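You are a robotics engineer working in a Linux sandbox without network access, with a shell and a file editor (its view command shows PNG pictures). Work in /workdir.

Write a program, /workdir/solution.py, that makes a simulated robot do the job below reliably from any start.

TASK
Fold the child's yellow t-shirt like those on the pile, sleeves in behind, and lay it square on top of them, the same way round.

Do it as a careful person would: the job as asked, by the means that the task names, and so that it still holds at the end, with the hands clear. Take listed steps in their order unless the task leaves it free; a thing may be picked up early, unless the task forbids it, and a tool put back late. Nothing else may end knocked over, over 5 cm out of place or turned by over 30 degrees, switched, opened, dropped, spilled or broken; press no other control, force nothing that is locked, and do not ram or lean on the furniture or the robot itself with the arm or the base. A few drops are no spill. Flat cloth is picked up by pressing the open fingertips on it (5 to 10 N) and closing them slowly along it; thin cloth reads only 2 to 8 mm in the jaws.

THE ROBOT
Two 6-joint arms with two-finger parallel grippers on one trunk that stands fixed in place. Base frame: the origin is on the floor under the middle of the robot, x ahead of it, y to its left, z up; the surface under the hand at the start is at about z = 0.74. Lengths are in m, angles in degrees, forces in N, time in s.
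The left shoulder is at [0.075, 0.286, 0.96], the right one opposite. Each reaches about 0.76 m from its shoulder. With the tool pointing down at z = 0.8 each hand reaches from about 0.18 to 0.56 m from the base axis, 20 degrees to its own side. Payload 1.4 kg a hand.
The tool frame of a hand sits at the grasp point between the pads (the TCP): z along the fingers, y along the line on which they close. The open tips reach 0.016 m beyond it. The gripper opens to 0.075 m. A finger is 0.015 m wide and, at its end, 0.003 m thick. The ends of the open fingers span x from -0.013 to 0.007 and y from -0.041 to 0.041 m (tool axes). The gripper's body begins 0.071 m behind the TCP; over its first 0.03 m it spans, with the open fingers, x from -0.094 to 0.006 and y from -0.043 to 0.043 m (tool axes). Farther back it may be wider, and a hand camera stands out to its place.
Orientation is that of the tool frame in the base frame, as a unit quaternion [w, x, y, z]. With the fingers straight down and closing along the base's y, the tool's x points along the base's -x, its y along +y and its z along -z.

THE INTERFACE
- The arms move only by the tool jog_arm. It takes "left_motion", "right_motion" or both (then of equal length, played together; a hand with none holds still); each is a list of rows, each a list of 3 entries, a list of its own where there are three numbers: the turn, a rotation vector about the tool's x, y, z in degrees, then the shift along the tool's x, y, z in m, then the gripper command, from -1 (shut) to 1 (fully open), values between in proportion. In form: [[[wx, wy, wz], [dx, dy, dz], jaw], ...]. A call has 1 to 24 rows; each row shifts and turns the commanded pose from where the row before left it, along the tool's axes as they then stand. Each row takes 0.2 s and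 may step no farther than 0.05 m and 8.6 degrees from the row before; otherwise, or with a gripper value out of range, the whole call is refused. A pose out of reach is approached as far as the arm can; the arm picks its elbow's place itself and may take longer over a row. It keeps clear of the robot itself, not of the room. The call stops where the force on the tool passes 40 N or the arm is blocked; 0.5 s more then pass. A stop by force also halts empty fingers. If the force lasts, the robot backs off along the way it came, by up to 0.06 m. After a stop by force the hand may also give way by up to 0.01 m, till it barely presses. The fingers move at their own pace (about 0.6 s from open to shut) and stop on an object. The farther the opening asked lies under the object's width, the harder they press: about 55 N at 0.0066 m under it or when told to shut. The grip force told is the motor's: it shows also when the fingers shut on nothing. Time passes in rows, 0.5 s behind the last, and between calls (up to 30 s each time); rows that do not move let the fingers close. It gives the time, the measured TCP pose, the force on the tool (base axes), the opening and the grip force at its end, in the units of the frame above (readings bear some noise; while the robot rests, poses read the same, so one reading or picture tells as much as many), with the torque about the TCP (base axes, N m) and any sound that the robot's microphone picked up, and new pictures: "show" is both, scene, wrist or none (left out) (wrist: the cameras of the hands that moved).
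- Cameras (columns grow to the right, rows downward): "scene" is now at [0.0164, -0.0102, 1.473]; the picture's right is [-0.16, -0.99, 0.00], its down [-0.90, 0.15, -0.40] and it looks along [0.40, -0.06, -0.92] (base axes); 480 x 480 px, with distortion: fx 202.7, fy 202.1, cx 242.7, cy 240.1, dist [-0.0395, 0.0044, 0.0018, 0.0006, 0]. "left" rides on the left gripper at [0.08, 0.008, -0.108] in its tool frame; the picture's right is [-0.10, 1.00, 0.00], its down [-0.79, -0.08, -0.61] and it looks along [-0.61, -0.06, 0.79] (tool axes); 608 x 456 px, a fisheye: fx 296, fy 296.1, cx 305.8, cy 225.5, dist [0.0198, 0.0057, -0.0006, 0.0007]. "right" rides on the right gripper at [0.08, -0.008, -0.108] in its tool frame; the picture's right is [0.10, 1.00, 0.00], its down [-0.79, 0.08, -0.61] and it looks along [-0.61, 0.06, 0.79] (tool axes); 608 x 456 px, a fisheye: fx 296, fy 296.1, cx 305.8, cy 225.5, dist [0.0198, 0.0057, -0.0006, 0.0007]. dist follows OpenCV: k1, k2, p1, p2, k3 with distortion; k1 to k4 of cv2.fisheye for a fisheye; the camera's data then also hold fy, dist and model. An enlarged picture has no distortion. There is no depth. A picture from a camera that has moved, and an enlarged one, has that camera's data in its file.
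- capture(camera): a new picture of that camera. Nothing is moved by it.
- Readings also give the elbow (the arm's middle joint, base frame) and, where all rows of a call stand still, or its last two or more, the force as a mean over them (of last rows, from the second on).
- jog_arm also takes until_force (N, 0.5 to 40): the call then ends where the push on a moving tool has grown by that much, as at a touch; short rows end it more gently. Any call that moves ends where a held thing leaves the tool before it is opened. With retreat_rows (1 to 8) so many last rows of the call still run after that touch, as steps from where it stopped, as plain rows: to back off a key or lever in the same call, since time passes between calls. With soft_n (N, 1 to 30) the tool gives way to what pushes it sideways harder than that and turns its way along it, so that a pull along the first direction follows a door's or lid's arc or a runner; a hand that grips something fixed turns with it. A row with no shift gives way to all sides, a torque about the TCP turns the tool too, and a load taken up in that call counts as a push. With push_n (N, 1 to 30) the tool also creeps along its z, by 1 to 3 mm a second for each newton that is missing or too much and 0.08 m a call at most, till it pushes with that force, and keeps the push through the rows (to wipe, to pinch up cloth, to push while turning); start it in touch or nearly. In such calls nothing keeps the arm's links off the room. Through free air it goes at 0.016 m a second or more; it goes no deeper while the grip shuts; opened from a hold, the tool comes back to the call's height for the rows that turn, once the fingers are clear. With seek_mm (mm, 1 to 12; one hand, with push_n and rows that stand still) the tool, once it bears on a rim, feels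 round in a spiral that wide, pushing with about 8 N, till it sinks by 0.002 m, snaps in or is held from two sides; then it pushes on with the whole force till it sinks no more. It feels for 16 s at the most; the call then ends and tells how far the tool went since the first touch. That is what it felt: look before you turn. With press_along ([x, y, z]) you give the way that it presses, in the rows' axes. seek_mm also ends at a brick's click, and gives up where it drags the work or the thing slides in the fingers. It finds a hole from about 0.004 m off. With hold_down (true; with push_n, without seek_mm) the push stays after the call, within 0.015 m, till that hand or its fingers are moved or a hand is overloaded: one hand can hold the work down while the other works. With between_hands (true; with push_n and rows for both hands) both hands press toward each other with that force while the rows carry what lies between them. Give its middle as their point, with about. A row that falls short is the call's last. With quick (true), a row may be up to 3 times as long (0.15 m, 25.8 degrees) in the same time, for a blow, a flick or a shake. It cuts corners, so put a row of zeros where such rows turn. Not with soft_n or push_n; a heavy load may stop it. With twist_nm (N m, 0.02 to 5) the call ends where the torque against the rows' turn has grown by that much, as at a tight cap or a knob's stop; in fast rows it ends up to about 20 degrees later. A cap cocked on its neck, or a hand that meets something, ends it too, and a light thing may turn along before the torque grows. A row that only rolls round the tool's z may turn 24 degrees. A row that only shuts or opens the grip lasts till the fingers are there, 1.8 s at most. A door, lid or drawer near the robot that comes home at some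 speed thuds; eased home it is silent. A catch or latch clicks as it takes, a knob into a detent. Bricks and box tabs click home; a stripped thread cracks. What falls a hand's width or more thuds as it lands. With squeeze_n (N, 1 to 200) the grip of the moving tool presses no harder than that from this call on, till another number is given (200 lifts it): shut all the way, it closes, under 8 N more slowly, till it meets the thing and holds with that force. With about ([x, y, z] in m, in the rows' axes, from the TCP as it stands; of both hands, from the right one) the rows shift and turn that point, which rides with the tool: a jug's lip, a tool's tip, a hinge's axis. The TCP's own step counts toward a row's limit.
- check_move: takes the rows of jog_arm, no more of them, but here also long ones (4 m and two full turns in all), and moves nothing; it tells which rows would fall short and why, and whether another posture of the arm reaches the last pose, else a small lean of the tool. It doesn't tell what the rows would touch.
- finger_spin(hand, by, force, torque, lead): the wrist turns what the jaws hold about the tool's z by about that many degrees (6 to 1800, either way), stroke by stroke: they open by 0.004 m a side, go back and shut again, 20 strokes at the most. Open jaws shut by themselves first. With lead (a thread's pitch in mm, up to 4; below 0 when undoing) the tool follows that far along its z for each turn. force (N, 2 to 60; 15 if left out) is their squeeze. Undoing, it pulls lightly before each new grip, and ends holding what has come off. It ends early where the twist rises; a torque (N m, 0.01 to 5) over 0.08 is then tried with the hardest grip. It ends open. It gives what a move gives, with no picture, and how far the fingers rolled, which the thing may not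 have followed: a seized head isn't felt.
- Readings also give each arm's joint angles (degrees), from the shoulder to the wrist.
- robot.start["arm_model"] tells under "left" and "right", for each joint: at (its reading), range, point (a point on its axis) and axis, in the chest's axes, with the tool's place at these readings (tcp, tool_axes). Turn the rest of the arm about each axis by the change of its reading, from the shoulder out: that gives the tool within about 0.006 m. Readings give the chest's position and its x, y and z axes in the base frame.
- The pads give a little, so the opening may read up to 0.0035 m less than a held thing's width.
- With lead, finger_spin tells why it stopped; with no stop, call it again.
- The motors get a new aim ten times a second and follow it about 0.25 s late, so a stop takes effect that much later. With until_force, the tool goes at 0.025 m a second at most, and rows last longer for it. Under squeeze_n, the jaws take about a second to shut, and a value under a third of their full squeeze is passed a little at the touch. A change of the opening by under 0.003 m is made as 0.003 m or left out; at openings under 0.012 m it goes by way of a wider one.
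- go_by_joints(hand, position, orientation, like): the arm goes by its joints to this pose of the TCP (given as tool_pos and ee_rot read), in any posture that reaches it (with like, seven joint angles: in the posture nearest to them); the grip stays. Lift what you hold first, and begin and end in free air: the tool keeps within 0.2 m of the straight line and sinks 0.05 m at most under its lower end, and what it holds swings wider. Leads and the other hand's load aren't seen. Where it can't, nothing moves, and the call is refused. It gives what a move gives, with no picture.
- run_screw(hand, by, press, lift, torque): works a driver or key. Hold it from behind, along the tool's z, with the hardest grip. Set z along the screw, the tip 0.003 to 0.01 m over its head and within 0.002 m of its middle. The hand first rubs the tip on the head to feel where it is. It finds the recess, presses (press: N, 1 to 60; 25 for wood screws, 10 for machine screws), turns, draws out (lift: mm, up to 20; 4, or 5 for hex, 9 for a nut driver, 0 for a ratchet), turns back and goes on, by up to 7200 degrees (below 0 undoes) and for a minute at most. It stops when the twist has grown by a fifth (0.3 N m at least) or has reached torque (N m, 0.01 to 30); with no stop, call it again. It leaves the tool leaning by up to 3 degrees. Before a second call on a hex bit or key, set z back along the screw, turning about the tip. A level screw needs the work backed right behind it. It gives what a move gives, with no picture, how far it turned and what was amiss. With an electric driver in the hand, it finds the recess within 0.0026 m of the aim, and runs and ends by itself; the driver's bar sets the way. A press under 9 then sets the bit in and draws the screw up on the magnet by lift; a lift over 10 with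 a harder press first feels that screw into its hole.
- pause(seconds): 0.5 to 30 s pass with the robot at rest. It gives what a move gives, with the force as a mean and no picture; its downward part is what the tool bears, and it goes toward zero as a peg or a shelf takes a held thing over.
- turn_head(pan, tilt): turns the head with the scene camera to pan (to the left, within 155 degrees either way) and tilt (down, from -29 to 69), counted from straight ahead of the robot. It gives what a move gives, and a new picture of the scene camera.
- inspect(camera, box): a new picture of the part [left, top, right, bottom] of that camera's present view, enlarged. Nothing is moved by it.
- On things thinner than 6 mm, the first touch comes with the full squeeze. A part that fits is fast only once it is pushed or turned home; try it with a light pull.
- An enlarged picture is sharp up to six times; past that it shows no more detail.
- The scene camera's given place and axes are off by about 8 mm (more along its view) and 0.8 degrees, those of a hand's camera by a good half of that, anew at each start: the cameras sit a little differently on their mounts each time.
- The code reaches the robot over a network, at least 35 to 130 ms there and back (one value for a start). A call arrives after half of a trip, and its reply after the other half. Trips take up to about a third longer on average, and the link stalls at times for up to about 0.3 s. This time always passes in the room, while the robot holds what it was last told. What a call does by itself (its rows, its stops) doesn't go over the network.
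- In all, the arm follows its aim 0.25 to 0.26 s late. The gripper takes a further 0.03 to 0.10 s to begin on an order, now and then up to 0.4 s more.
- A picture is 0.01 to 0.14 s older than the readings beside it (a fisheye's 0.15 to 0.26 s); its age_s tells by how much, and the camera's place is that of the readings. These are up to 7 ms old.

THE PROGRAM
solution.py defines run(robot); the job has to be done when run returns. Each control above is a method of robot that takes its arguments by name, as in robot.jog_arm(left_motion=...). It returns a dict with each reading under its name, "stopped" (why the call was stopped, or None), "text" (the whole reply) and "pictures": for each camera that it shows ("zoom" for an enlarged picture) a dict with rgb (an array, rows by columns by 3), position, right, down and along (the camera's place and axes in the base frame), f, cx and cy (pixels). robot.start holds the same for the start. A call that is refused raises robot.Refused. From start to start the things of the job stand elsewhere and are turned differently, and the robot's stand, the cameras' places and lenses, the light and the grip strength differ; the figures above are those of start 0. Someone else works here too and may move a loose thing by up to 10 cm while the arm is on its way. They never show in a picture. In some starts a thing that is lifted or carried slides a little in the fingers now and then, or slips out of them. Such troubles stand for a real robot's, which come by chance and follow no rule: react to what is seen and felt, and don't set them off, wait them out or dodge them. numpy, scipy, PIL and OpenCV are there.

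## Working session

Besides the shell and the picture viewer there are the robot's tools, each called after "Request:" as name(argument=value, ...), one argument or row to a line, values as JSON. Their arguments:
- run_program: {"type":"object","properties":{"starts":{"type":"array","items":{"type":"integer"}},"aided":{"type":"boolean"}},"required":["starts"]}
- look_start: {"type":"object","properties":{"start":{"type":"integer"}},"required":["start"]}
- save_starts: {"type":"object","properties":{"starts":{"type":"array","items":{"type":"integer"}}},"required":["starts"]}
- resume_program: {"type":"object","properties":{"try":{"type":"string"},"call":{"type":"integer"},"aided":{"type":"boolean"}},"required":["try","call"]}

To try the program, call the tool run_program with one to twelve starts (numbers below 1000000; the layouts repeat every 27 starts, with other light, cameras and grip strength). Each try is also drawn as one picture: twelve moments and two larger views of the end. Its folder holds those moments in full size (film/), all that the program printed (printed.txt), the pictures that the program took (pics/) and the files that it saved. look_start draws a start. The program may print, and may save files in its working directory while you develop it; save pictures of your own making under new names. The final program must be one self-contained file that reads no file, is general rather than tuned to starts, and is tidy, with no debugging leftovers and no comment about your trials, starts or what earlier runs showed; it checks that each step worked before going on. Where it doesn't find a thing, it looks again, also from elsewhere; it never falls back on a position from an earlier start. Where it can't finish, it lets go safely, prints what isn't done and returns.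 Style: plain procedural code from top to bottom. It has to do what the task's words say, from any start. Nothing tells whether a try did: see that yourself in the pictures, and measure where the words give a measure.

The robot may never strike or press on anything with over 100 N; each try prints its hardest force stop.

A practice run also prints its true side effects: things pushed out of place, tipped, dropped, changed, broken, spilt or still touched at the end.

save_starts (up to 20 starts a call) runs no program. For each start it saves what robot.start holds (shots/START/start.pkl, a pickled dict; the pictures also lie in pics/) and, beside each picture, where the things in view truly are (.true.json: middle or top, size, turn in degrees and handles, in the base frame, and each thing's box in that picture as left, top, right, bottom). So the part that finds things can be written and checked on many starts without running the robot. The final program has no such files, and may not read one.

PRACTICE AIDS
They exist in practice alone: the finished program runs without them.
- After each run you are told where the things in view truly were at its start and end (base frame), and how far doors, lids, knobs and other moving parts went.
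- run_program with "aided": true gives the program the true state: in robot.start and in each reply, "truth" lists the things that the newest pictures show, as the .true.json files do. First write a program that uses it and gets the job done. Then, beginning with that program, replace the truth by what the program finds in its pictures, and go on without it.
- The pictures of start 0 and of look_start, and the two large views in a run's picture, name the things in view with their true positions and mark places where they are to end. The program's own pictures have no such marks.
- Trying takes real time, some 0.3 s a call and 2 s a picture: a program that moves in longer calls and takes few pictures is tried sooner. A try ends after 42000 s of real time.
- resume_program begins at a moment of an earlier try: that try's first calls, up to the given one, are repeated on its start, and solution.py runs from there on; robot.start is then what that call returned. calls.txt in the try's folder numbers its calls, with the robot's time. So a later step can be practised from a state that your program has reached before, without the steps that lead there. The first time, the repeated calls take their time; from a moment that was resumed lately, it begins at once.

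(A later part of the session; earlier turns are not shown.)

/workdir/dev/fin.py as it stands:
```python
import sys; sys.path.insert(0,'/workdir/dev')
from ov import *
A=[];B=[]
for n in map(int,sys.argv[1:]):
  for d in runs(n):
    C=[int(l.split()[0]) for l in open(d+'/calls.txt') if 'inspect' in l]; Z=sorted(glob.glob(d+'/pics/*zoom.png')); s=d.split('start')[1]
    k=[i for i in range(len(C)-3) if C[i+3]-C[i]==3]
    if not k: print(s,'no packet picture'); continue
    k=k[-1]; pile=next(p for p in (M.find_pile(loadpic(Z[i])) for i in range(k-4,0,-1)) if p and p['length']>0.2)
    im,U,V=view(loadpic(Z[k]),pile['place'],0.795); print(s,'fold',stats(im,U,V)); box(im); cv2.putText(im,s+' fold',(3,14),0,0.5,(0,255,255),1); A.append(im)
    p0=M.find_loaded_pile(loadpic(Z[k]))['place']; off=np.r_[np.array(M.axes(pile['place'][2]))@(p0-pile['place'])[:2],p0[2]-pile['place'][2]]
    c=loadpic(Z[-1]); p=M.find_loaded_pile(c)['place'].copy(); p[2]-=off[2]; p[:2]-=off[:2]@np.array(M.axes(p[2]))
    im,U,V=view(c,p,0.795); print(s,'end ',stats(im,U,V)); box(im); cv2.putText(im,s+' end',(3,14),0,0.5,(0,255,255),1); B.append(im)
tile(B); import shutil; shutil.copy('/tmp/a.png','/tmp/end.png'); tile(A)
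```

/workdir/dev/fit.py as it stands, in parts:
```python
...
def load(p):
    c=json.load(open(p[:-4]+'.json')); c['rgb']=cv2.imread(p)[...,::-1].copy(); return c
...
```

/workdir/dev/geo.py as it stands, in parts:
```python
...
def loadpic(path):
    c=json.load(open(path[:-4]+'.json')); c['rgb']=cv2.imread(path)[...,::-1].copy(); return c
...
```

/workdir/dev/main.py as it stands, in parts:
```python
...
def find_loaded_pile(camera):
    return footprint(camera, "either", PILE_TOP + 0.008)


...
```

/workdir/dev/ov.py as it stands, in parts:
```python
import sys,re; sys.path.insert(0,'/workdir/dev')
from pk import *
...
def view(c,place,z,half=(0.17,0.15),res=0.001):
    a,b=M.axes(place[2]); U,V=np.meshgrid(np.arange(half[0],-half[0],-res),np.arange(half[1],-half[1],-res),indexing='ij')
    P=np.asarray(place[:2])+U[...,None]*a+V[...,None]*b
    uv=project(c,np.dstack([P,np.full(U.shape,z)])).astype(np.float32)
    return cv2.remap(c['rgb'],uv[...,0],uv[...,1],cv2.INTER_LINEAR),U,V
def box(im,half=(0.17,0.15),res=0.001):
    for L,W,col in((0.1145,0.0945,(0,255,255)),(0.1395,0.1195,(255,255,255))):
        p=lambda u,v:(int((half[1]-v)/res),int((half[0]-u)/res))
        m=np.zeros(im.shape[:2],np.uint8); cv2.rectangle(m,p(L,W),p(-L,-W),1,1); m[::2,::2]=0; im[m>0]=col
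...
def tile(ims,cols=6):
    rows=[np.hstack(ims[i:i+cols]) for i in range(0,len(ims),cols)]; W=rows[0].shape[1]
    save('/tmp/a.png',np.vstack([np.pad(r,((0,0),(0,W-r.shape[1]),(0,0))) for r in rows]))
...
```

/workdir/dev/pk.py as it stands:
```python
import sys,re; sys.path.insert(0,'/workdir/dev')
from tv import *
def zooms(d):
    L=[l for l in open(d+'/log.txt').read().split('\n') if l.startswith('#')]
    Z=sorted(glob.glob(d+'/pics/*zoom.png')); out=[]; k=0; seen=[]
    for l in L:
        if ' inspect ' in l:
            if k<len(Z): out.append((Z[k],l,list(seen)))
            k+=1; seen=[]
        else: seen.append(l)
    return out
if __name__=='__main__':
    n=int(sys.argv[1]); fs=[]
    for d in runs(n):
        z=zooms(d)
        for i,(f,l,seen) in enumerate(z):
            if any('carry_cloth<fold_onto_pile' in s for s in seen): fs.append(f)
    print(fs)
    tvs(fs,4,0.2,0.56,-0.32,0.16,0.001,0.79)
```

```bash
cd /workdir && sed -n 800,1112p solution.py
```

```text
        lean = {"right": np.clip(700 * (0.08 - spread), 8, 26) + leeway,  # keeps the wrists apart
                "left": -np.clip(700 * (0.056 - spread), 0, 15)}
        key, heading = {}, blend(strip["heading"], pile["place"][2])
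        for hand in HANDS:
            aside = [blend(STAGGER, -0.003) + lead / 2, spread] @ np.array(axes(heading))
            xy = blend(start, end) - SIDE[hand] * aside - blend(held[hand][2], end_shift[hand])
            droop = 0.09 * max(np.linalg.norm(xy - shoulder(hand)[:2]) - 0.39, 0)
            yaw = held[hand][1] + heading - strip["heading"]
            turn = tipped(lean[hand], heading - 90) @ aim(yaw, TILT)
            position, turn, _ = tips_at(hand, at(xy, TABLE + height + droop), turn, opening, toward=yaw)
            position[2] = max(position[2], PILE_TOP + 0.07 - (turn @ EYE)[2])  # the camera clears the pile
            key[hand] = position, turn, opening
        return key

    high, low = 0.10, PILE_TOP - TABLE + 0.028
    stages = ([(0.05, 0.055), (0.09, 0.07), (0.17, 0.09), (0.25, high)], [(way - 0.17, high), (way - 0.105, high)],
              [(way - 0.075, high - 0.005), (way - 0.045, high - 0.012)], [(way - 0.022, low + 0.01), (way, low)])
    for number, stage in enumerate(stages):
        # The hand that leads draws the shoulders over to its side.
        if number == 2:
            lead = np.clip(0.7 * (trailing(robot, pile, PILE_TOP + 0.003) - 0.012), -0.02, 0.02)
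        elif number == 3:
            lead = np.clip(lead + 0.8 * (trailing(robot, pile, PILE_TOP + 0.013) - 0.003), -0.028, 0.028)
        try:
            half -= carry_cloth(robot, *[hold(*point) for point in stage], step=0.025) / 2
        except Unfinished:  # the wrists may have met: lean farther and go on
            leeway += 10
            position, turn = pose("right")
            move(robot, {"right": (position, tipped(10, LANE - 90) @ turn, 0)})
            carry_cloth(robot, hold(*stage[-1]), step=0.025)
    # The fingers stroke their pleats outward as they open.
    set_jaws(robot, HANDS, 0.013)
    move(robot, hold(way, low - 0.004, 0.014, 0.016), hold(way, low, 0.022, 0.025),
         hold(way, low + 0.08, 0.026, 0.025), step=0.02)
    stand_aside(robot)


def packet_offset(robot, pile):
    """The most by which the folded shirt differs from the pile under it, in an edge or in size."""
    packet = search(robot, find_packet, "folded shirt", pile["place"][:2], 0.3)
    points = (packet["points"] - pile["place"][:2]) @ np.array(axes(pile["place"][2])).T
    low, high = np.percentile(points, [0.2, 99.8], axis=0) - np.outer([-0.5, 0.5], [pile["length"], pile["width"]])
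    return np.abs([low, high, high - low]).max()


# ---------------------------------------------------------------- the pile

def curvature(face):
    """Of the pile's outline, per metre. A face is given as the heading of a push on it, from the pile's own."""
    return np.select([face == 0, face == 180], [4, 7], 1)


def slid(place, face, offset, length, veer=0.75):
    """Where a push leaves the pile. It slides square to the face pushed, veering with
    its curve, and turns with the push's offset to the left of its middle."""
    x, y, heading = place
    turn = np.degrees(-offset * length / GYRATION**2)
    course = heading + face + turn / 2 - np.degrees(veer * offset * curvature(face))
    dx, dy = length * np.sinc(turn / 360) * axes(course)[0]
    return x + dx, y + dy, heading + turn


def contact(size, place, face, offset):
    """The point on the pile's face at which it is pushed."""
    along, across = axes(place[2] + face)
    dx, dy = offset * across - np.where(face % 180, size["width"], size["length"]) / 2 * along
    return place[0] + dx, place[1] + dy


def pushers(undercuts):
    """Ways of holding a hand to push along the base's x, as (cost, hand, turn, opening), best first.
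    With an undercut only the tips touch the pile, at its lowest shirt. Spread fingers keep its heading."""
    ways = []
    for hand in HANDS:
        for upright, leaned, extra in undercuts:
            ways.append((1 + extra, hand, aim(180, -upright), FULL))
            for lean in (20, -20, 38, -38):
                ways.append((1 + extra + abs(lean) / 150, hand, tipped(lean, 90) @ aim(180, -leaned), 0))
    return sorted(ways, key=lambda way: way[0] - 3 * way[3])


def chart_pushers(ways, free):
    """For each of SPOTS and each heading in steps of 10 degrees, a bit for each way
    of holding a hand that can push from there."""
    chart = np.zeros((*SPOTS.shape[:2], 36), np.int64)
    for i in range(36):
        along = axes(10 * i)[0]
        room = free(SPOTS - 0.04 * along, 0.015, 0.015)
        tips = np.c_[SPOTS[room] - 0.015 * along, np.full(room.sum(), TABLE + 0.006)]
        for bit, (_, hand, turn, _) in enumerate(ways):
            turn = swung(10 * i) @ turn
            position = tips - turn @ TIP
            clear = position[:, 0] + (BODY @ turn[0]).min() - 0.025 * max(along[0], 0) > STAND
            chart[room, i] |= (clear & in_reach(hand, position, turn, 104)).astype(np.int64) << bit
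    return chart


def pushes_from(place, size, ways, chart, count):
    """A range of pushes from a place, or from arrays of places. Gives the pushes (way, face, offset,
    length), their costs, and their outcomes (how sure, and the cell of PLACES where they end)."""
    face, share, length = np.meshgrid([0, 90, 180, 270], np.linspace(-1, 1, count),
                                      np.r_[0, np.linspace(0.11, 0.46, 2 * count)**2], indexing="ij")
    offset = share * (np.where(face % 180, size["length"], size["width"]) / 2 - 0.042)
    after = slid(place, face, offset, length)
    i, j = (np.clip(np.round((a - low) / (5 * CELL)).astype(int), 0, most - 1)
            for a, low, most in zip(contact(size, after, face, offset * 0.85), CORNER, chart.shape))
    bits = np.bitwise_and.accumulate(chart[i, j, np.round((after[2] + face) / 10).astype(int) % 36], -1)
    way = np.frexp(bits & -bits * (length > 0))[1] - 1  # the best of those that serve all along the push; -1 for none
    cost, spread = np.array([(way[0], way[3]) for way in ways] + [(HOPELESS, 0)], np.float32).T
    doubt = length / np.where(spread[way] > 0, np.where(face % 180, 0.14, 0.08), 0.045)
    cells = [np.clip((a - low) / step, 0, most - 1)
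             for a, low, step, most in zip(after, PLACES[0, 0, 0], PLACE_STEP, PLACES.shape)]
    return (way, face, offset, length), cost[way] + 2 * length + doubt**2 / 6, [np.minimum(doubt, 2), *cells]


def plan_pushes(size, ways, chart, room, misfit, noise):
    """The cost still to be expected after a push aimed at each of PLACES, for three grades of doubt."""
    moves = []
    for x, y, heading in np.moveaxis(PLACES, (2, 3), (0, 1)):
        places = x[:, :1, None, None, None], y[:1, :, None, None, None], heading[0, 0]
        _, cost, cells = pushes_from(places, size, ways, chart, 7)
        index = np.ravel_multi_index([np.round(c).astype(int) for c in cells], (3, *room.shape))
        moves.append((cost.astype(np.float16), index.astype(np.int32)))
    value, scatter = np.minimum(misfit(PLACES), HOPELESS), [0.004, 0.004, 2.3] / PLACE_STEP * noise
    for _ in range(11):
        value = np.where(room, value, HOPELESS).astype(np.float32)
        expected = np.array([gaussian_filter(value, scatter * doubt, mode="constant", cval=HOPELESS)
                             for doubt in (1, 1.5, 2.8)])
        value = np.minimum(value, np.dstack([(cost + expected.take(index)).min((2, 3, 4)) for cost, index in moves]))
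    return expected


def push_pile(robot, size, pile, way, face, offset, length, error):
    """Make one push, given the hand's error or None to have it measured. Tells whether the push was
    "made" or "hindered", or that the pile stayed "unseen": it isn't where the scene camera saw it."""
    hand, turn, opening = way
    shift, skew = error or (np.zeros(2), np.eye(3))
    aside, bulge = offset * (0.75 if opening else 1), curvature(face)

    def key(gone, height, ahead=0.0):
        place = slid(pile["place"], face, offset, max(gone, 0), veer=0)
        ahead += min(gone, 0) - (0.009 if opening else 0.003) + bulge * aside**2 / 2 + 0.005 * (face == 180)
        xy = np.array(contact(size, place, face, aside)) + ahead * axes(place[2] + face)[0] - shift
        facing = skew.T @ swung(place[2] + face - np.degrees(bulge * aside)) @ turn
        position, facing, _ = tips_at(hand, at(xy, height), facing, opening, most=20)
        position[0] = max(position[0], STAND - 0.008 - (BODY @ facing[0]).min())
        return {hand: (position, facing, opening)}

    try:
        reach_over(robot, key(-0.04, TABLE + 0.11) if error else key(0, TABLE + 0.125, 0.03))
    except Unfinished:
        return "hindered"
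    error = error or error_over_pile(robot, hand, pile)
    if not error:
        return "unseen"
    shift, skew = error
    for behind in (0.04, 0.065):
        # The tips feel for the table, twice, since the joints' friction can feign a touch.
        # If they land on the pile, they try farther back.
        made = try_move(robot, key(-behind, TABLE + 0.09), key(-behind, TABLE + 0.02), step=0.03)
        for force in (6, 5)[:2 * made]:
            jog(robot, rows_through([key(-behind, TABLE - 0.02)], 0.004), until_force=force)
        made = made and fingertips(hand)[2] < TABLE + 0.018
        if made or not try_move(robot, key(-behind, TABLE + 0.09)):
            break
    # They ride just above it, below the second shirt, and higher if they catch. Each stage
    # starts from the measured pose, which takes up the arm's lag.
    height = min(fingertips(hand)[2], TABLE + 0.007) + 0.005
    stops = [-behind, *np.linspace(-0.015, length - 0.008, 2 + int(length / 0.06)), length]
    for begin, end in zip(stops, stops[1:]):
        keys = [key(gone, height) for gone in np.linspace(begin, end, 3 + int((end - begin) / 0.018))[1:]]
        made = made and (jog(robot, rows_through(keys, 0.03), until_force=12) or bool(now["stopped"]))
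        if now["stopped"] or (begin < -0.02 and now[hand + "_force"][2] > 4):
            height += 0.003
    position, turn = pose(hand)
    back = -0.025 * axes(slid(pile["place"], face, offset, length)[2] + face)[0]
    back[0] = max(back[0], 0.29 - position[0])
    try_move(robot, *[{hand: reaching(hand, position + at(back, up), turn, opening, most=20)} for up in (0.012, 0.11)])
    return "made" if made else "hindered"


def look_at_pile(robot, expected):
    """Where the pile lies, allowing for how askew the yellow shirt lies on it."""
    pile = search(robot, find_loaded_pile if now["loaded"] else find_pile, "pile", expected[:2], 0.3)
    pile["place"][2] -= now["askew"][2]
    pile["place"][:2] -= now["askew"][:2] @ np.array(axes(pile["place"][2]))
    return pile


def slide_pile(robot, home, pile, misfit, strip=None):
    """Push the pile, looking after each push, till another isn't worth its cost. Gives where it then lies."""
    table = find_table(look(robot))

    def free(xy, from_edge, from_strip):
        return (distance_at(table, xy) < -from_edge) & (not strip or distance_at(strip["edges"], xy) > from_strip)

    ways, noise = (pushers(LOADED_LEANS), 1.6) if now["loaded"] else (pushers(BARE_LEANS), 1)
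    chart = chart_pushers(ways, free)
    room = np.dstack([free(PLACES[:, :, 0, :2], 0.05, 0.15)] * PLACES.shape[2])
    expected = plan_pushes(home, ways, chart, room, misfit, noise)
    result, slack, twists = None, 0.0, {}  # what pushes lack in length and overdo in turn is learnt as they go
    for _ in range(20):
        pushes, cost, outcomes = pushes_from(pile["place"], home, ways, chart, 15)
        cost = cost + map_coordinates(expected, outcomes, order=1)
        if misfit(pile["place"]) < min(cost.min(), 8) or cost.min() >= HOPELESS:
            break
        way, face, offset, length = (a.flat[cost.argmin()] for a in pushes)
        _, hand, turn, opening = ways[way]
        kind = face, offset > 0, opening
        # The yellow shirt's soft outline is no gauge for the hand's error.
        error = usual_error(hand) if now["loaded"] or result == "unseen" else None
        turn = swung(-twists.get(kind, 0)) @ turn
        result = push_pile(robot, home, pile, (hand, turn, opening), face, offset, length + slack, error)
        stand_aside(robot)
        aimed = np.array(slid(pile["place"], face, offset, length * (result != "unseen")))
        pile = look_at_pile(robot, aimed)
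        lacking = (aimed - pile["place"])[:2] @ axes(aimed[2] + face)[0]
        home["touched"] = home["touched"] or result != "unseen"
        if not home["touched"]:  # where someone else has put it is where it belongs
            home.update(pile)
        elif result == "made" and abs(lacking) < 0.025:
            slack = np.clip(slack + 0.4 * lacking, -0.008, 0.015)
            if opening:
                twists[kind] = np.clip(twists.get(kind, 0) + 0.6 * (pile["place"][2] - aimed[2]), -12, 12)
        elif result != "unseen" and lacking > length / 2:
            # That hand can't push from here: plan anew without it.
            near = np.linalg.norm(SPOTS - contact(home, pile["place"], face, offset), axis=-1) < 0.04
            alike = np.abs(wrap(10 * np.arange(36) - pile["place"][2] - face)) < 25
            chart[near[..., None] & alike] &= sum(1 << bit for bit, other in enumerate(ways) if other[1] != hand)
            expected = plan_pushes(home, ways, chart, room, misfit, noise)
    if misfit(pile["place"]) > 20:
        raise Unfinished("the pile doesn't come to its place")
    return pile


def bring_pile(robot, home, strip):
    """Bring the pile into the strip's line, its collar end a little below the hem."""
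    along, across = axes(strip["heading"])
    goal = np.r_[strip["hem"] - (0.065 + home["length"] / 2) * along, strip["heading"]]

    def misfit(places):
        off = places - goal
        aside = off[..., :2] @ across + np.radians(off[..., 2]) * home["length"] / 2
        return 2 * np.linalg.norm([off[..., :2] @ along / 0.025, aside / 0.011, off[..., 2] / 8], axis=0)**4

    return slide_pile(robot, home, home, misfit, strip)


def return_pile(robot, home, pile):
    """Slide the pile, the yellow shirt on it, back to where it stood, the same way round.
    Gives by how much its outline has grown on the way."""
    goal = home["place"] + at(0.008 * axes(home["place"][2])[0], 0)  # the lowest shirt lags toward its folded end

    def misfit(places):
        return 2 * np.linalg.norm((places - goal) / [0.027, 0.027, 19], axis=-1)**4

    now["loaded"] = True
    before = look_at_pile(robot, pile["place"])
    off = before["place"] - pile["place"]
    most = np.array([0.015, 0.015, 12])
    now["askew"] = np.clip([*(np.array(axes(pile["place"][2])) @ off[:2]), off[2]], -most, most)
    before = look_at_pile(robot, pile["place"])
    after = slide_pile(robot, home, before, misfit)
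    return max(after["length"] - before["length"], after["width"] - before["width"])


# ---------------------------------------------------------------- the job

def let_go(robot):
    """Lower whatever the hands hold, open them and take them away."""
    holding = [hand for hand in HANDS if now[hand + "_asked"] == 0 and now[hand + "_grip_width"] > EMPTY]
    if holding:
        drop = max(min(fingertips(hand)[2] for hand in holding) - PILE_TOP - 0.03, 0)
        try_move(robot, {hand: (pose(hand)[0] - drop * UP, pose(hand)[1], 0) for hand in holding}, until_force=12)
        set_jaws(robot, holding, 0.03)
    try_move(robot, {hand: (pose(hand)[0] + 0.06 * UP, pose(hand)[1], now[hand + "_asked"]) for hand in HANDS})
    stand_aside(robot)


def run(robot):
    now.update(robot.start, loaded=False, askew=np.zeros(3))
    for hand in HANDS:
        now.update({hand + "_asked": FULL, hand + "_errors": [], hand + "_mounts": []})
        gauge_camera(hand, now["pictures"][hand])
    left_to_do = "the shirt isn't folded and isn't on the pile"
    try:
        turn_head(robot, 0, 60)
        stand_aside(robot)
        fold_sleeves(robot)
        strip = look_at_strip(robot)
        if not (0.12 < strip["widths"].min() and strip["widths"].max() < 0.23 and 0.38 < strip["length"] < 0.48):
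            raise Unfinished("the sides didn't fold in evenly")

        left_to_do = "the shirt isn't halved and on the pile, and the pile may be out of its place"
        home = search(robot, find_pile, "pile", (0.42, -0.45), 0.36) | {"touched": False}
        pile = bring_pile(robot, home, strip)
        fold_onto_pile(robot, pile)
        offset = packet_offset(robot, pile)
        if offset > 0.08:
            raise Unfinished("the shirt didn't come to lie on the pile")

        left_to_do = "the pile isn't back in its place"
        offset = max(offset, return_pile(robot, home, pile))
        if offset > 0.025:
            print(f"Not done: the shirt is on the pile, but differs from it by {100 * offset:.1f} cm.")
        else:
            print("Done: the shirt is folded and lies square on the pile.")
    except (Unfinished, robot.Refused) as trouble:
        print(f"Not done: {left_to_do} ({trouble}).")
        try:
            let_go(robot)
        except robot.Refused as refusal:
            print(f"The hands could not be taken away ({refusal}).")
```

```bash
cd /workdir && d=runs/051_start27002; ls $d $d/pics | head -120; cat $d/printed.txt; cut -c1-120 $d/calls.txt | tail -70
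```

```text
runs/051_start27002:
calls.txt
film
film.png
pics
printed.txt
solution.py

runs/051_start27002/pics:
000_left.json
000_left.png
000_right.json
000_right.png
000_scene.json
000_scene.png
001_scene.json
001_scene.png
003_zoom.json
003_zoom.png
007_right.json
007_right.png
021_left.json
021_left.png
039_zoom.json
039_zoom.png
040_zoom.json
040_zoom.png
041_zoom.json
041_zoom.png
045_right.json
045_right.png
058_zoom.json
058_zoom.png
063_right.json
063_right.png
077_zoom.json
077_zoom.png
081_right.json
081_right.png
092_zoom.json
092_zoom.png
095_right.json
095_right.png
101_left.json
101_left.png
105_zoom.json
105_zoom.png
109_left.json
109_left.png
110_right.json
110_right.png
118_zoom.json
118_zoom.png
120_zoom.json
120_zoom.png
127_zoom.json
127_zoom.png
128_zoom.json
128_zoom.png
129_zoom.json
129_zoom.png
130_zoom.json
130_zoom.png
143_zoom.json
143_zoom.png
158_zoom.json
158_zoom.png
172_zoom.json
172_zoom.png
184_zoom.json
184_zoom.png
196_zoom.json
196_zoom.png
211_zoom.json
211_zoom.png
224_zoom.json
224_zoom.png
Not done: the shirt is on the pile, but differs from it by 2.8 cm.
119 265.4 s jog_arm
120 267.8 s jog_arm
121 269.2 s jog_arm
122 270.9 s jog_arm
123 273.9 s jog_arm
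124 277.2 s jog_arm
125 278.3 s jog_arm
126 279.7 s jog_arm
127 285.1 s jog_arm
128 286.2 s jog_arm
129 286.3 s inspect
130 291.8 s jog_arm
131 293.0 s pause
132 294.6 s jog_arm
133 296.8 s jog_arm
134 298.1 s jog_arm
135 299.8 s jog_arm
136 302.6 s jog_arm
137 305.7 s jog_arm
138 306.9 s jog_arm
139 308.4 s jog_arm
140 312.9 s jog_arm
141 313.0 s inspect
142 316.9 s jog_arm
143 318.1 s pause
144 319.5 s jog_arm
145 321.8 s jog_arm
146 323.0 s jog_arm
147 324.7 s jog_arm
148 327.7 s jog_arm
149 328.8 s jog_arm
150 330.2 s jog_arm
151 333.7 s jog_arm
152 333.8 s inspect
153 336.9 s jog_arm
154 338.1 s pause
155 339.5 s jog_arm
156 342.1 s jog_arm
157 343.4 s jog_arm
158 345.2 s jog_arm
159 348.5 s jog_arm
160 349.8 s jog_arm
161 351.2 s jog_arm
162 353.6 s jog_arm
163 353.8 s inspect
164 359.6 s jog_arm
165 360.8 s jog_arm
166 362.0 s pause
167 363.4 s jog_arm
168 365.2 s jog_arm
169 366.3 s jog_arm
170 367.9 s jog_arm
171 370.9 s jog_arm
172 374.2 s jog_arm
173 375.3 s jog_arm
174 376.8 s jog_arm
175 382.0 s jog_arm
176 382.1 s inspect
177 387.7 s jog_arm
178 388.8 s pause
179 390.2 s jog_arm
180 392.4 s jog_arm
181 393.6 s jog_arm
182 395.2 s jog_arm
183 397.7 s jog_arm
184 400.3 s jog_arm
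185 401.3 s jog_arm
186 402.8 s jog_arm
187 408.2 s jog_arm
188 408.3 s inspect
```

```bash
cd /workdir && cat dev/ov.py | head -60; cat > /tmp/s27002.py <<'E'
import sys; sys.path.insert(0,'/workdir/dev')
from ov import *
d='/workdir/runs/051_start27002'
Z=sorted(glob.glob(d+'/pics/*zoom.png'))
ims=[]
for z in Z[-10:]:
    c=loadpic(z); p=M.find_loaded_pile(c)
    if not p: print(z,'none'); continue
    print(z[-12:],np.round(p['place'],3),round(p['length'],3),round(p['width'],3))
    im,U,V=view(c,p['place'],0.795); box(im); cv2.putText(im,z[-12:-9],(3,14),0,0.5,(0,255,255),1); ims.append(im)
tile(ims)
E
python3 /tmp/s27002.py
```

```text
import sys,re; sys.path.insert(0,'/workdir/dev')
from pk import *
import main as M
def view(c,place,z,half=(0.17,0.15),res=0.001):
    a,b=M.axes(place[2]); U,V=np.meshgrid(np.arange(half[0],-half[0],-res),np.arange(half[1],-half[1],-res),indexing='ij')
    P=np.asarray(place[:2])+U[...,None]*a+V[...,None]*b
    uv=project(c,np.dstack([P,np.full(U.shape,z)])).astype(np.float32)
    return cv2.remap(c['rgb'],uv[...,0],uv[...,1],cv2.INTER_LINEAR),U,V
def box(im,half=(0.17,0.15),res=0.001):
    for L,W,col in((0.1145,0.0945,(0,255,255)),(0.1395,0.1195,(255,255,255))):
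        p=lambda u,v:(int((half[1]-v)/res),int((half[0]-u)/res))
        m=np.zeros(im.shape[:2],np.uint8); cv2.rectangle(m,p(L,W),p(-L,-W),1,1); m[::2,::2]=0; im[m>0]=col
def stats(im,U,V):
    try: return stats0(im,U,V)
    except Exception: return 'n/a'
def stats0(im,U,V):
    m=M.colours({'rgb':im}); y=M.largest(m['yellow']); u,v=U[y],V[y]
    band=lambda u0:np.percentile(v[abs(u-u0)<0.008],[99.5,0.5])*1000
    ub=lambda v0:u[abs(v-v0)<0.008].min()*1000
    ap=M.largest(M.largest(y,hull=True)&m['red'])
    return f"u {u.min()*1000:.0f}..{u.max()*1000:.0f} v {v.max()*1000:.0f}..{v.min()*1000:.0f} L {np.ptp(u)*1000:.0f} W {np.ptp(v)*1000:.0f} fold l/r {ub(0.06):.0f} {ub(-0.06):.0f} sides@fold {band(-0.08).round()} @sh {band(0.06).round()} apple v {V[ap].mean()*1000:.0f}"
def tile(ims,cols=6):
    rows=[np.hstack(ims[i:i+cols]) for i in range(0,len(ims),cols)]; W=rows[0].shape[1]
    save('/tmp/a.png',np.vstack([np.pad(r,((0,0),(0,W-r.shape[1]),(0,0))) for r in rows]))
if __name__=='__main__':
  ims=[]
  for n in map(int,sys.argv[1:]):
    for d in runs(n):
        z=zooms(d); k=[i for i,(f,l,seen) in enumerate(z) if 'packet_offset' in l or ('search<fold_onto_pile' in l)]
        if not k: continue
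        k=k[0]; before=[a for a in z[:k] if 'look_at_pile' in a[1]][-1]; pile=M.find_pile(loadpic(before[0])); strip=M.find_strip(loadpic([a for a in z[:k] if 'look_at_strip' in a[1]][-1][0]))
        im,U,V=view(loadpic(z[k][0]),pile['place'],0.795); a,b=M.axes(pile['place'][2]); s=strip['hem']-pile['place'][:2]
        print(d[-3:],f"strip hd {strip['heading']-pile['place'][2]:+.0f} hem u {s@a*1000:.0f} v {s@b*1000:+.0f} |",stats(im,U,V))
        box(im); cv2.putText(im,d.split('start')[1],(3,14),0,0.5,(0,255,255),1); ims.append(im)
  tile(ims)
128_zoom.png [ 0.35  -0.188 88.797] 0.239 0.216
129_zoom.png [ 0.35  -0.188 88.834] 0.239 0.216
130_zoom.png [ 0.352 -0.187 88.649] 0.24 0.219
143_zoom.png [ 0.357 -0.164 80.636] 0.239 0.216
158_zoom.png [  0.371  -0.269 113.343] 0.239 0.22
172_zoom.png [ 0.381 -0.35  76.575] 0.246 0.219
184_zoom.png [ 0.401 -0.301 65.422] 0.254 0.22
196_zoom.png [ 0.365 -0.271 47.339] 0.262 0.219
211_zoom.png [ 0.41  -0.349  8.014] 0.267 0.216
224_zoom.png [ 0.421 -0.435 14.807] 0.267 0.218
```

View /tmp/a.png

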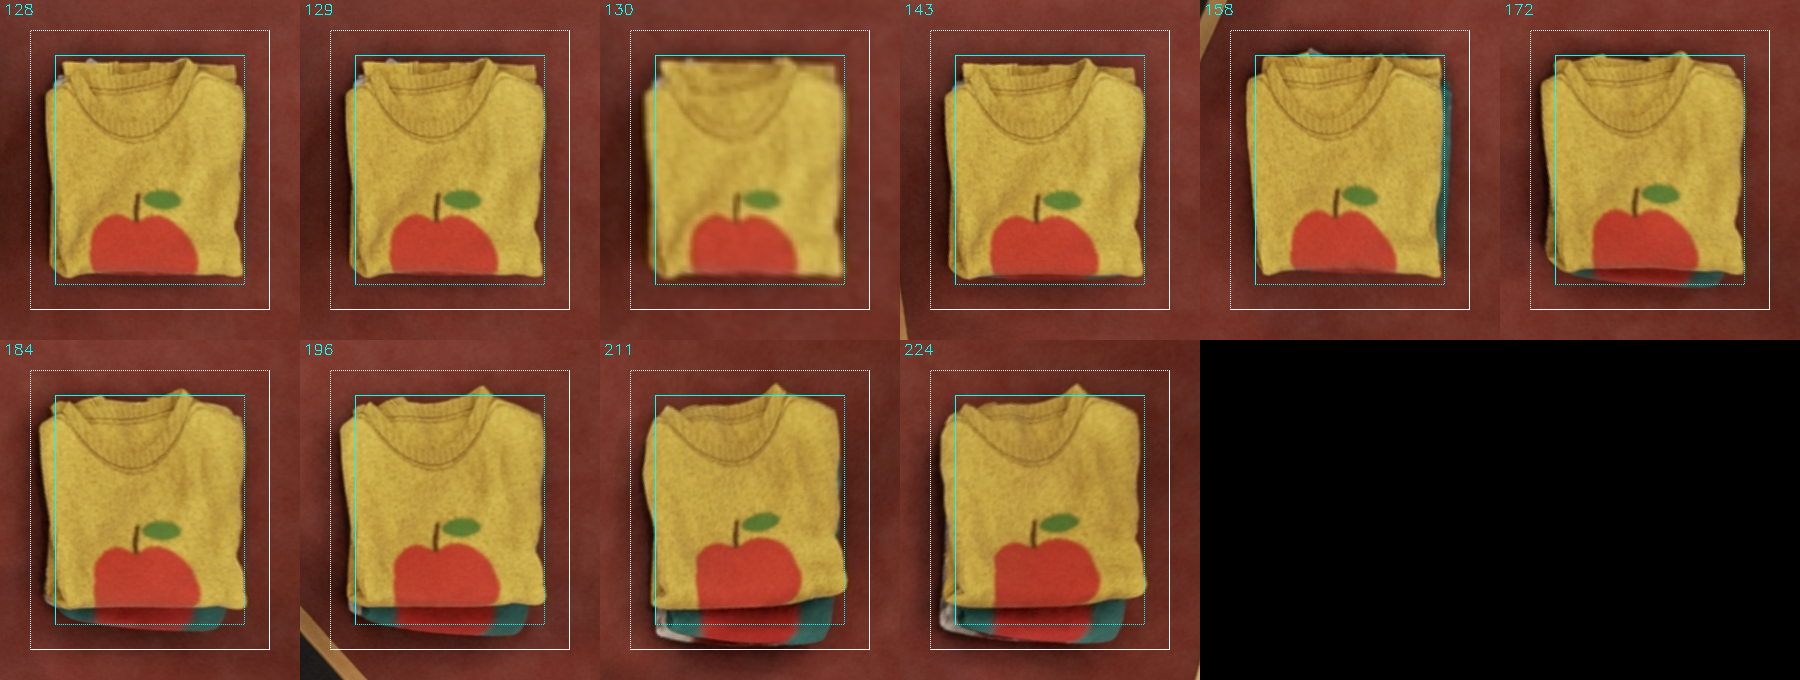

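View /workdir/runs/051_start27002/film.png

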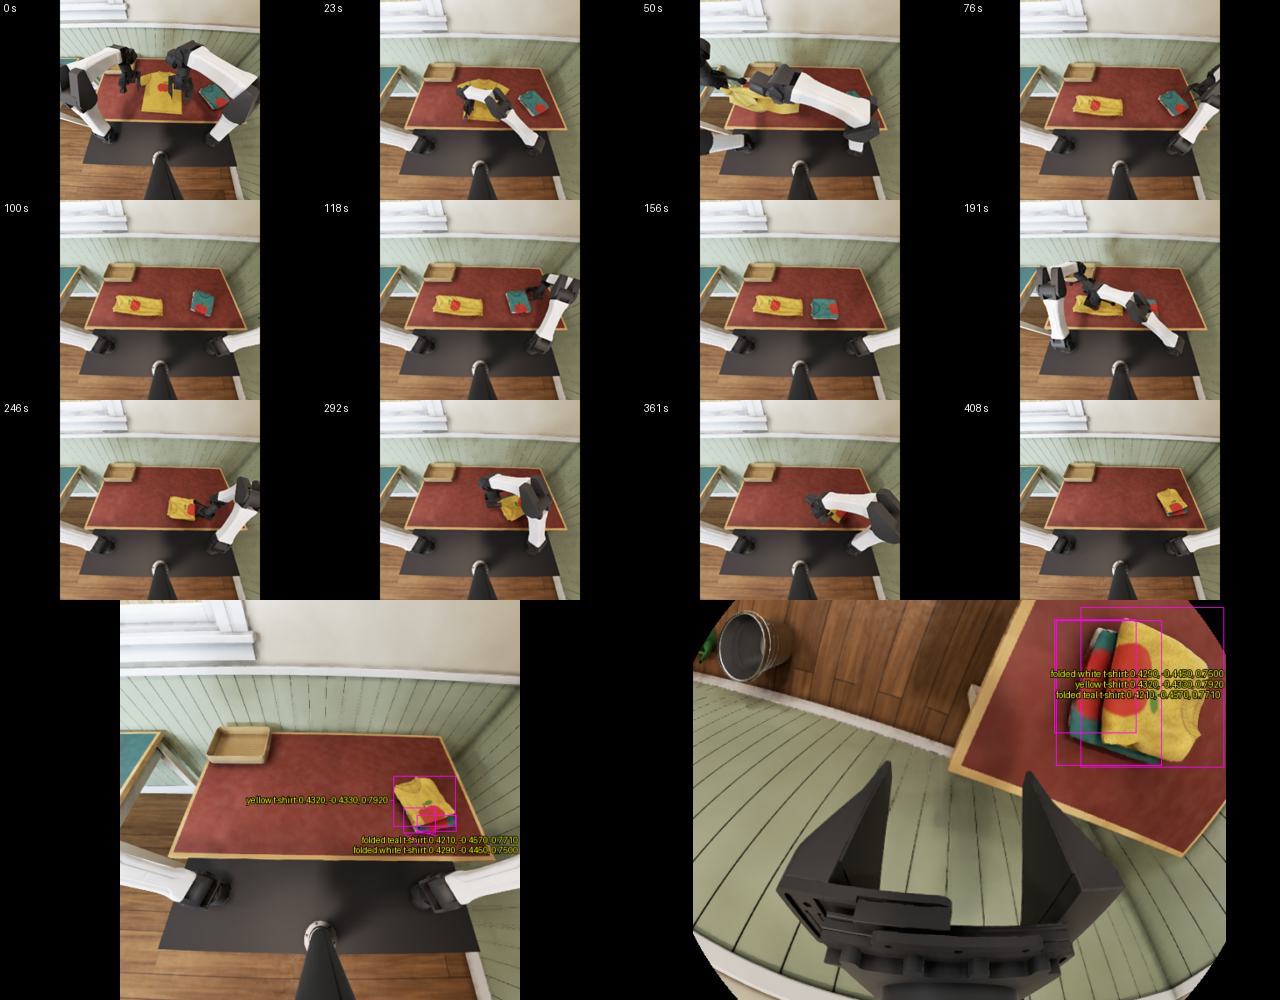

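```bash
cd /workdir && python3 dev/fin.py 51 2>&1 | cut -c1-130; ls runs/051_start27002/film; python3 - <<'E'
import glob,cv2,numpy as np
ims=[]
for d in sorted(glob.glob('/workdir/runs/051_*')):
    im=cv2.imread(d+'/film.png')[600:1000,120:520]
    c=cv2.resize(im[150:310,60:400],None,fx=1.8,fy=1.8,interpolation=cv2.INTER_CUBIC); cv2.putText(c,d[-5:],(3,18),0,0.7,(255,255,0),2); ims.append(c)
cv2.imwrite('/tmp/lab.png',np.vstack([np.hstack(ims[i:i+3]) for i in range(0,12,3)]))
E
```

```text
27000 fold u -113..120 v 97..-99 L 233 W 196 fold l/r -104 -112 sides@fold [ 92. -88.] @sh [ 95. -98.] apple v 7
27000 end  u -112..119 v 101..-100 L 231 W 201 fold l/r -108 -109 sides@fold [ 96. -90.] @sh [ 99. -98.] apple v 6
27002 fold u -108..114 v 114..-88 L 222 W 202 fold l/r -103 -103 sides@fold [106. -85.] @sh [113. -86.] apple v 14
27002 end  u -100..127 v 119..-91 L 227 W 210 fold l/r -100 -87 sides@fold [113. -90.] @sh [118. -81.] apple v 12
27004 fold u -114..123 v 100..-99 L 237 W 199 fold l/r -104 -114 sides@fold [ 90. -86.] @sh [ 99. -97.] apple v 9
27004 end  u -111..121 v 100..-101 L 232 W 201 fold l/r -103 -109 sides@fold [ 91. -84.] @sh [  97. -100.] apple v 10
27006 fold u -120..113 v 106..-95 L 233 W 201 fold l/r -120 -116 sides@fold [ 87. -90.] @sh [105. -90.] apple v 0
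27006 end  u -127..111 v 105..-95 L 238 W 200 fold l/r -127 -117 sides@fold [ 84. -91.] @sh [102. -90.] apple v -4
27008 fold u -112..121 v 106..-91 L 233 W 197 fold l/r -112 -105 sides@fold [ 84. -88.] @sh [105. -89.] apple v -7
27008 end  u -112..120 v 112..-93 L 232 W 205 fold l/r -112 -100 sides@fold [ 86. -93.] @sh [108. -88.] apple v -11
27010 fold u -113..113 v 97..-95 L 226 W 192 fold l/r -113 -109 sides@fold [ 81. -94.] @sh [ 96. -90.] apple v -5
27010 end  u -121..110 v 94..-98 L 231 W 192 fold l/r -118 -112 sides@fold [ 71. -98.] @sh [ 93. -94.] apple v -6
27012 fold u -111..116 v 103..-97 L 227 W 200 fold l/r -103 -111 sides@fold [ 93. -77.] @sh [ 99. -95.] apple v 8
27012 end  u -108..113 v 102..-95 L 221 W 197 fold l/r -106 -106 sides@fold [ 92. -75.] @sh [ 99. -93.] apple v 5
27014 fold u -112..115 v 88..-92 L 227 W 180 fold l/r -112 -99 sides@fold [ 70. -80.] @sh [ 81. -91.] apple v -11
27014 end  u -113..110 v 95..-91 L 223 W 186 fold l/r -113 -96 sides@fold [ 68. -85.] @sh [ 88. -90.] apple v -17
27016 fold u -122..113 v 98..-104 L 235 W 202 fold l/r -122 -109 sides@fold [  73. -104.] @sh [ 97. -96.] apple v -12
27016 end  u -129..109 v 107..-107 L 238 W 214 fold l/r -129 -106 sides@fold [  75. -105.] @sh [104. -96.] apple v -18
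27018 fold u -115..117 v 105..-107 L 232 W 212 fold l/r -102 -115 sides@fold [ 82. -91.] @sh [ 104. -105.] apple v -1
27018 end  u -111..111 v 105..-107 L 222 W 212 fold l/r -104 -109 sides@fold [ 81. -89.] @sh [ 103. -104.] apple v -2
27020 fold u -128..112 v 108..-96 L 240 W 204 fold l/r -109 -128 sides@fold [101. -80.] @sh [106. -95.] apple v 14
27020 end  u -126..103 v 110..-94 L 229 W 204 fold l/r -119 -125 sides@fold [ 99. -81.] @sh [106. -93.] apple v 14
27022 fold u -116..124 v 97..-108 L 240 W 205 fold l/r -98 -116 sides@fold [ 91. -76.] @sh [  93. -105.] apple v 3
27022 end  u -114..124 v 92..-109 L 238 W 201 fold l/r -102 -113 sides@fold [ 91. -74.] @sh [  91. -105.] apple v 8
00_0s.png
01_23s.png
02_50s.png
03_76s.png
04_100s.png
05_118s.png
06_156s.png
07_191s.png
08_246s.png
09_292s.png
10_361s.png
11_408s.png
```

View /tmp/lab.png

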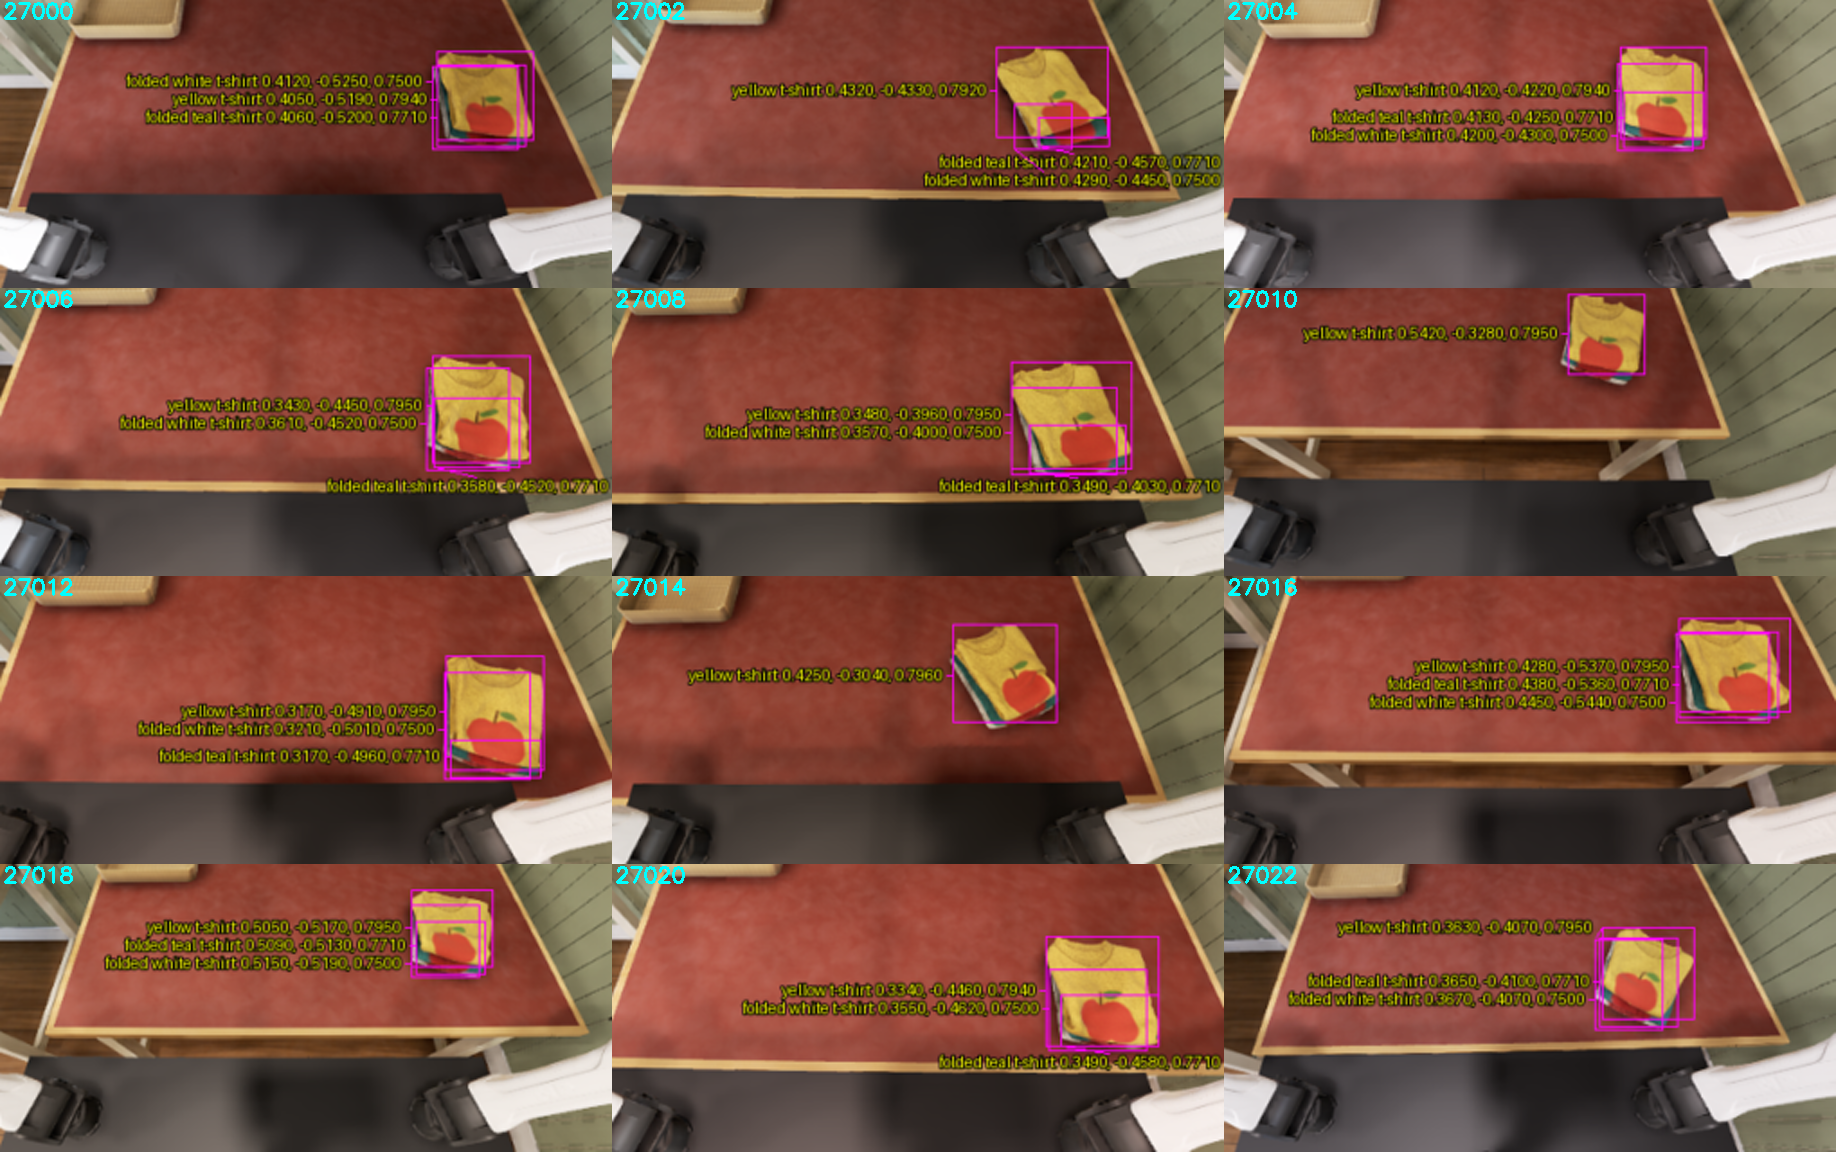

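```bash
cd /workdir && python3 - <<'E'
import glob,json,numpy as np
seen=set()
for f in sorted(glob.glob('shots/*/pics/*scene.true.json')):
    s=int(f.split('/')[1]); 
    if s%27 in seen: continue
    t=json.load(open(f)); t=t if isinstance(t,list) else t.get('things',t)
    if not seen: print(json.dumps(t)[:900])
    try:
        g={('w' if 'white' in a['name'] else 't' if 'teal' in a['name'] else 'o'):a for a in t}
        w,e=g['w'],g['t']
    except Exception as ex: continue
    seen.add(s%27)
    k=[k for k in w if k in('middle','top')][0]
    print(s%27,np.round(e[k],3),np.round((np.array(w[k])-e[k])*1000),w.get('turn'),e.get('turn'))
E
```

```text
[{"name": "yellow t-shirt", "centre": [0.4, -0.06, 0.742], "corners": [[0.169, 0.107, 0.742], [0.168, -0.226, 0.742], [0.514, -0.313, 0.743], [0.515, 0.192, 0.743]], "top_z": 0.748, "own_corners": [[0.169, 0.107, 0.742], [0.168, -0.226, 0.742], [0.514, -0.313, 0.743], [0.515, 0.192, 0.743]], "lies_open": 1.0, "neck": [0.603, -0.06, 0.742], "box": [193, 184, 294, 281]}]
[{"name": "yellow t-shirt", "centre": [0.452, 0.035, 0.742], "corners": [[0.216, -0.125, 0.742], [0.559, -0.22, 0.743], [0.574, 0.284, 0.743], [0.225, 0.208, 0.742]], "top_z": 0.75, "own_corners": [[0.225, 0.208, 0.742], [0.216, -0.125, 0.742], [0.559, -0.22, 0.743], [0.574, 0.284, 0.743]], "lies_open": 1.0, "neck": [0.655, 0.029, 0.742], "box": [169, 157, 311, 277]}, {"name": "folded teal t-shirt", "centre": [0.369, -0.398, 0.771], "size": [0.189, 0.229, 0.021], "yaw": -93.0, "tilt": 0, "foot_top_z": [0.761, 0.782], "box": [341, 199, 397, 265]}, {"name": "folded white t-shirt", "centre": [0.379, -0.398, 0.75], "size": [0.189, 0.229, 0.021], "yaw": -96.0, "tilt": 0, "foot_top_z": [0.738, 0.762], "box": [338, 201, 387, 266]}]Traceback (most recent call last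):
  File "<stdin>", line 13, in <module>
IndexError: list index out of range
```

```bash
cd /workdir && python3 - <<'E'
import glob,json,numpy as np
seen={}
for f in sorted(glob.glob('shots/*/pics/*scene.true.json')):
    s=int(f.split('/')[1]); t=json.load(open(f))
    g={('w' if 'white' in a['name'] else 't' if 'teal' in a['name'] else 'o'):a for a in t}
    if 'w' in g and 't' in g and s%27 not in seen:
        w,e=g['w'],g['t']; seen[s%27]=1
        print(s%27,np.round(e['centre'],3),np.round((np.array(w['centre'])-e['centre'])*1000),w['yaw'],e['yaw'])
E
grep -n "lags" solution.py; diff dev/main_050.py dev/main_051.py | head -80
```

```text
1051:    goal = home["place"] + at(0.008 * axes(home["place"][2])[0], 0)  # the lowest shirt lags toward its folded end
26,27c26,27
< TIP = np.array([-0.003, 0.0, 0.016])  # middle of the fingertips, tool frame
< EYE = np.array([0.08, 0.0, -0.108])   # the hand's camera, tool frame
---
> TIP = np.array([-0.003, 0.0, 0.016])     # middle of the fingertips, tool frame
> EYE = np.array([0.08, 0.0, -0.108])      # the hand's camera, tool frame
30c30
< TABLE = 0.742                         # height of cloth lying flat
---
> TABLE = 0.742     # height of cloth lying flat
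32,33c32,33
< STAND = 0.2                           # a low hand keeps ahead of this x, clear of the robot's stand
< GYRATION = 0.089                      # radius at which the table's friction holds the pile
---
> STAND = 0.2       # a low hand keeps ahead of this x, clear of the robot's stand
> GYRATION = 0.089  # radius at which the table's friction holds the pileTraceback (most recent call last):
  File "<stdin>", line 5, in <module>
TypeError: string indices must be integers, not 'str'
```

```bash
cd /workdir && python3 - <<'E'
import glob,json,numpy as np
seen={}
for f in sorted(glob.glob('shots/*/pics/*scene.true.json')):
    s=int(f.split('/')[1]); t=json.load(open(f)); t=t if isinstance(t,list) else t['things']
    g={('w' if 'white' in a['name'] else 't' if 'teal' in a['name'] else 'o'):a for a in t}
    if 'w' in g and 't' in g and s%27 not in seen:
        w,e=g['w'],g['t']; seen[s%27]=1
        print(s%27,np.round(e['centre'],3),np.round((np.array(w['centre'])-e['centre'])*1000),w['yaw'],e['yaw'])
E
```

```text
1 [ 0.369 -0.398  0.771] [ 10.   0. -21.] -96.0 -93.0
10 [ 0.554 -0.328  0.771] [  9.   3. -21.] -114.0 -111.0
11 [ 0.414 -0.578  0.771] [  9.   9. -21.] -72.0 -70.0
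12 [ 0.321 -0.515  0.771] [ 10.   0. -21.] -106.0 -104.0
13 [ 0.418 -0.441  0.771] [ 10.  -2. -21.] -104.0 -101.0
14 [ 0.434 -0.3    0.771] [ 11.   6. -21.] -90.0 -87.0
15 [ 0.378 -0.508  0.771] [ 10.  -4. -21.] -100.0 -97.0
16 [ 0.443 -0.538  0.771] [ 10.  -1. -21.] -97.0 -94.0
17 [ 0.529 -0.51   0.771] [ 11.  10. -21.] -84.0 -82.0
18 [ 0.532 -0.52   0.771] [  9.   2. -21.] -112.0 -110.0
19 [ 0.538 -0.354  0.771] [  7.   6. -21.] -68.0 -65.0
20 [ 0.367 -0.455  0.771] [ 10.  -2. -21.] -98.0 -95.0
21 [ 0.333 -0.381  0.771] [ 12.   9. -21.] -86.0 -83.0
22 [ 0.365 -0.42   0.771] [  9.   5. -21.] -116.0 -113.0
23 [ 0.366 -0.262  0.771] [ 11.  12. -21.] -83.0 -80.0
24 [ 0.411 -0.443  0.771] [  9.   5. -21.] -116.0 -114.0
25 [ 0.377 -0.387  0.771] [  9.   4. -21.] -115.0 -113.0
26 [ 0.474 -0.469  0.771] [  8.   4. -21.] -118.0 -115.0
0 [ 0.407 -0.523  0.771] [ 11.  12. -21.] -83.0 -80.0
2 [ 0.431 -0.464  0.771] [  7.   4. -21.] -64.0 -61.0
3 [ 0.354 -0.462  0.771] [ 11.   5. -21.] -90.0 -87.0
4 [ 0.422 -0.437  0.771] [ 10.   1. -21.] -108.0 -105.0
5 [ 0.441 -0.393  0.771] [  7.   6. -21.] -68.0 -65.0
6 [ 0.361 -0.462  0.771] [ 10.  -1. -21.] -104.0 -101.0
7 [ 0.389 -0.471  0.771] [ 10.   4. -21.] -91.0 -88.0
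8 [ 0.35  -0.418  0.771] [ 11.  12. -21.] -82.0 -79.0
9 [ 0.392 -0.407  0.771] [ 10.  -1. -21.] -97.0 -94.0
```

```bash
cd /workdir && md5sum solution.py dev/main_051.py && ls runs | tail -3
```

```text
a1737a5cf2aa72c87164b0c77e3bd649  solution.py
a1737a5cf2aa72c87164b0c77e3bd649  dev/main_051.py
051_start27018
051_start27020
051_start27022
```

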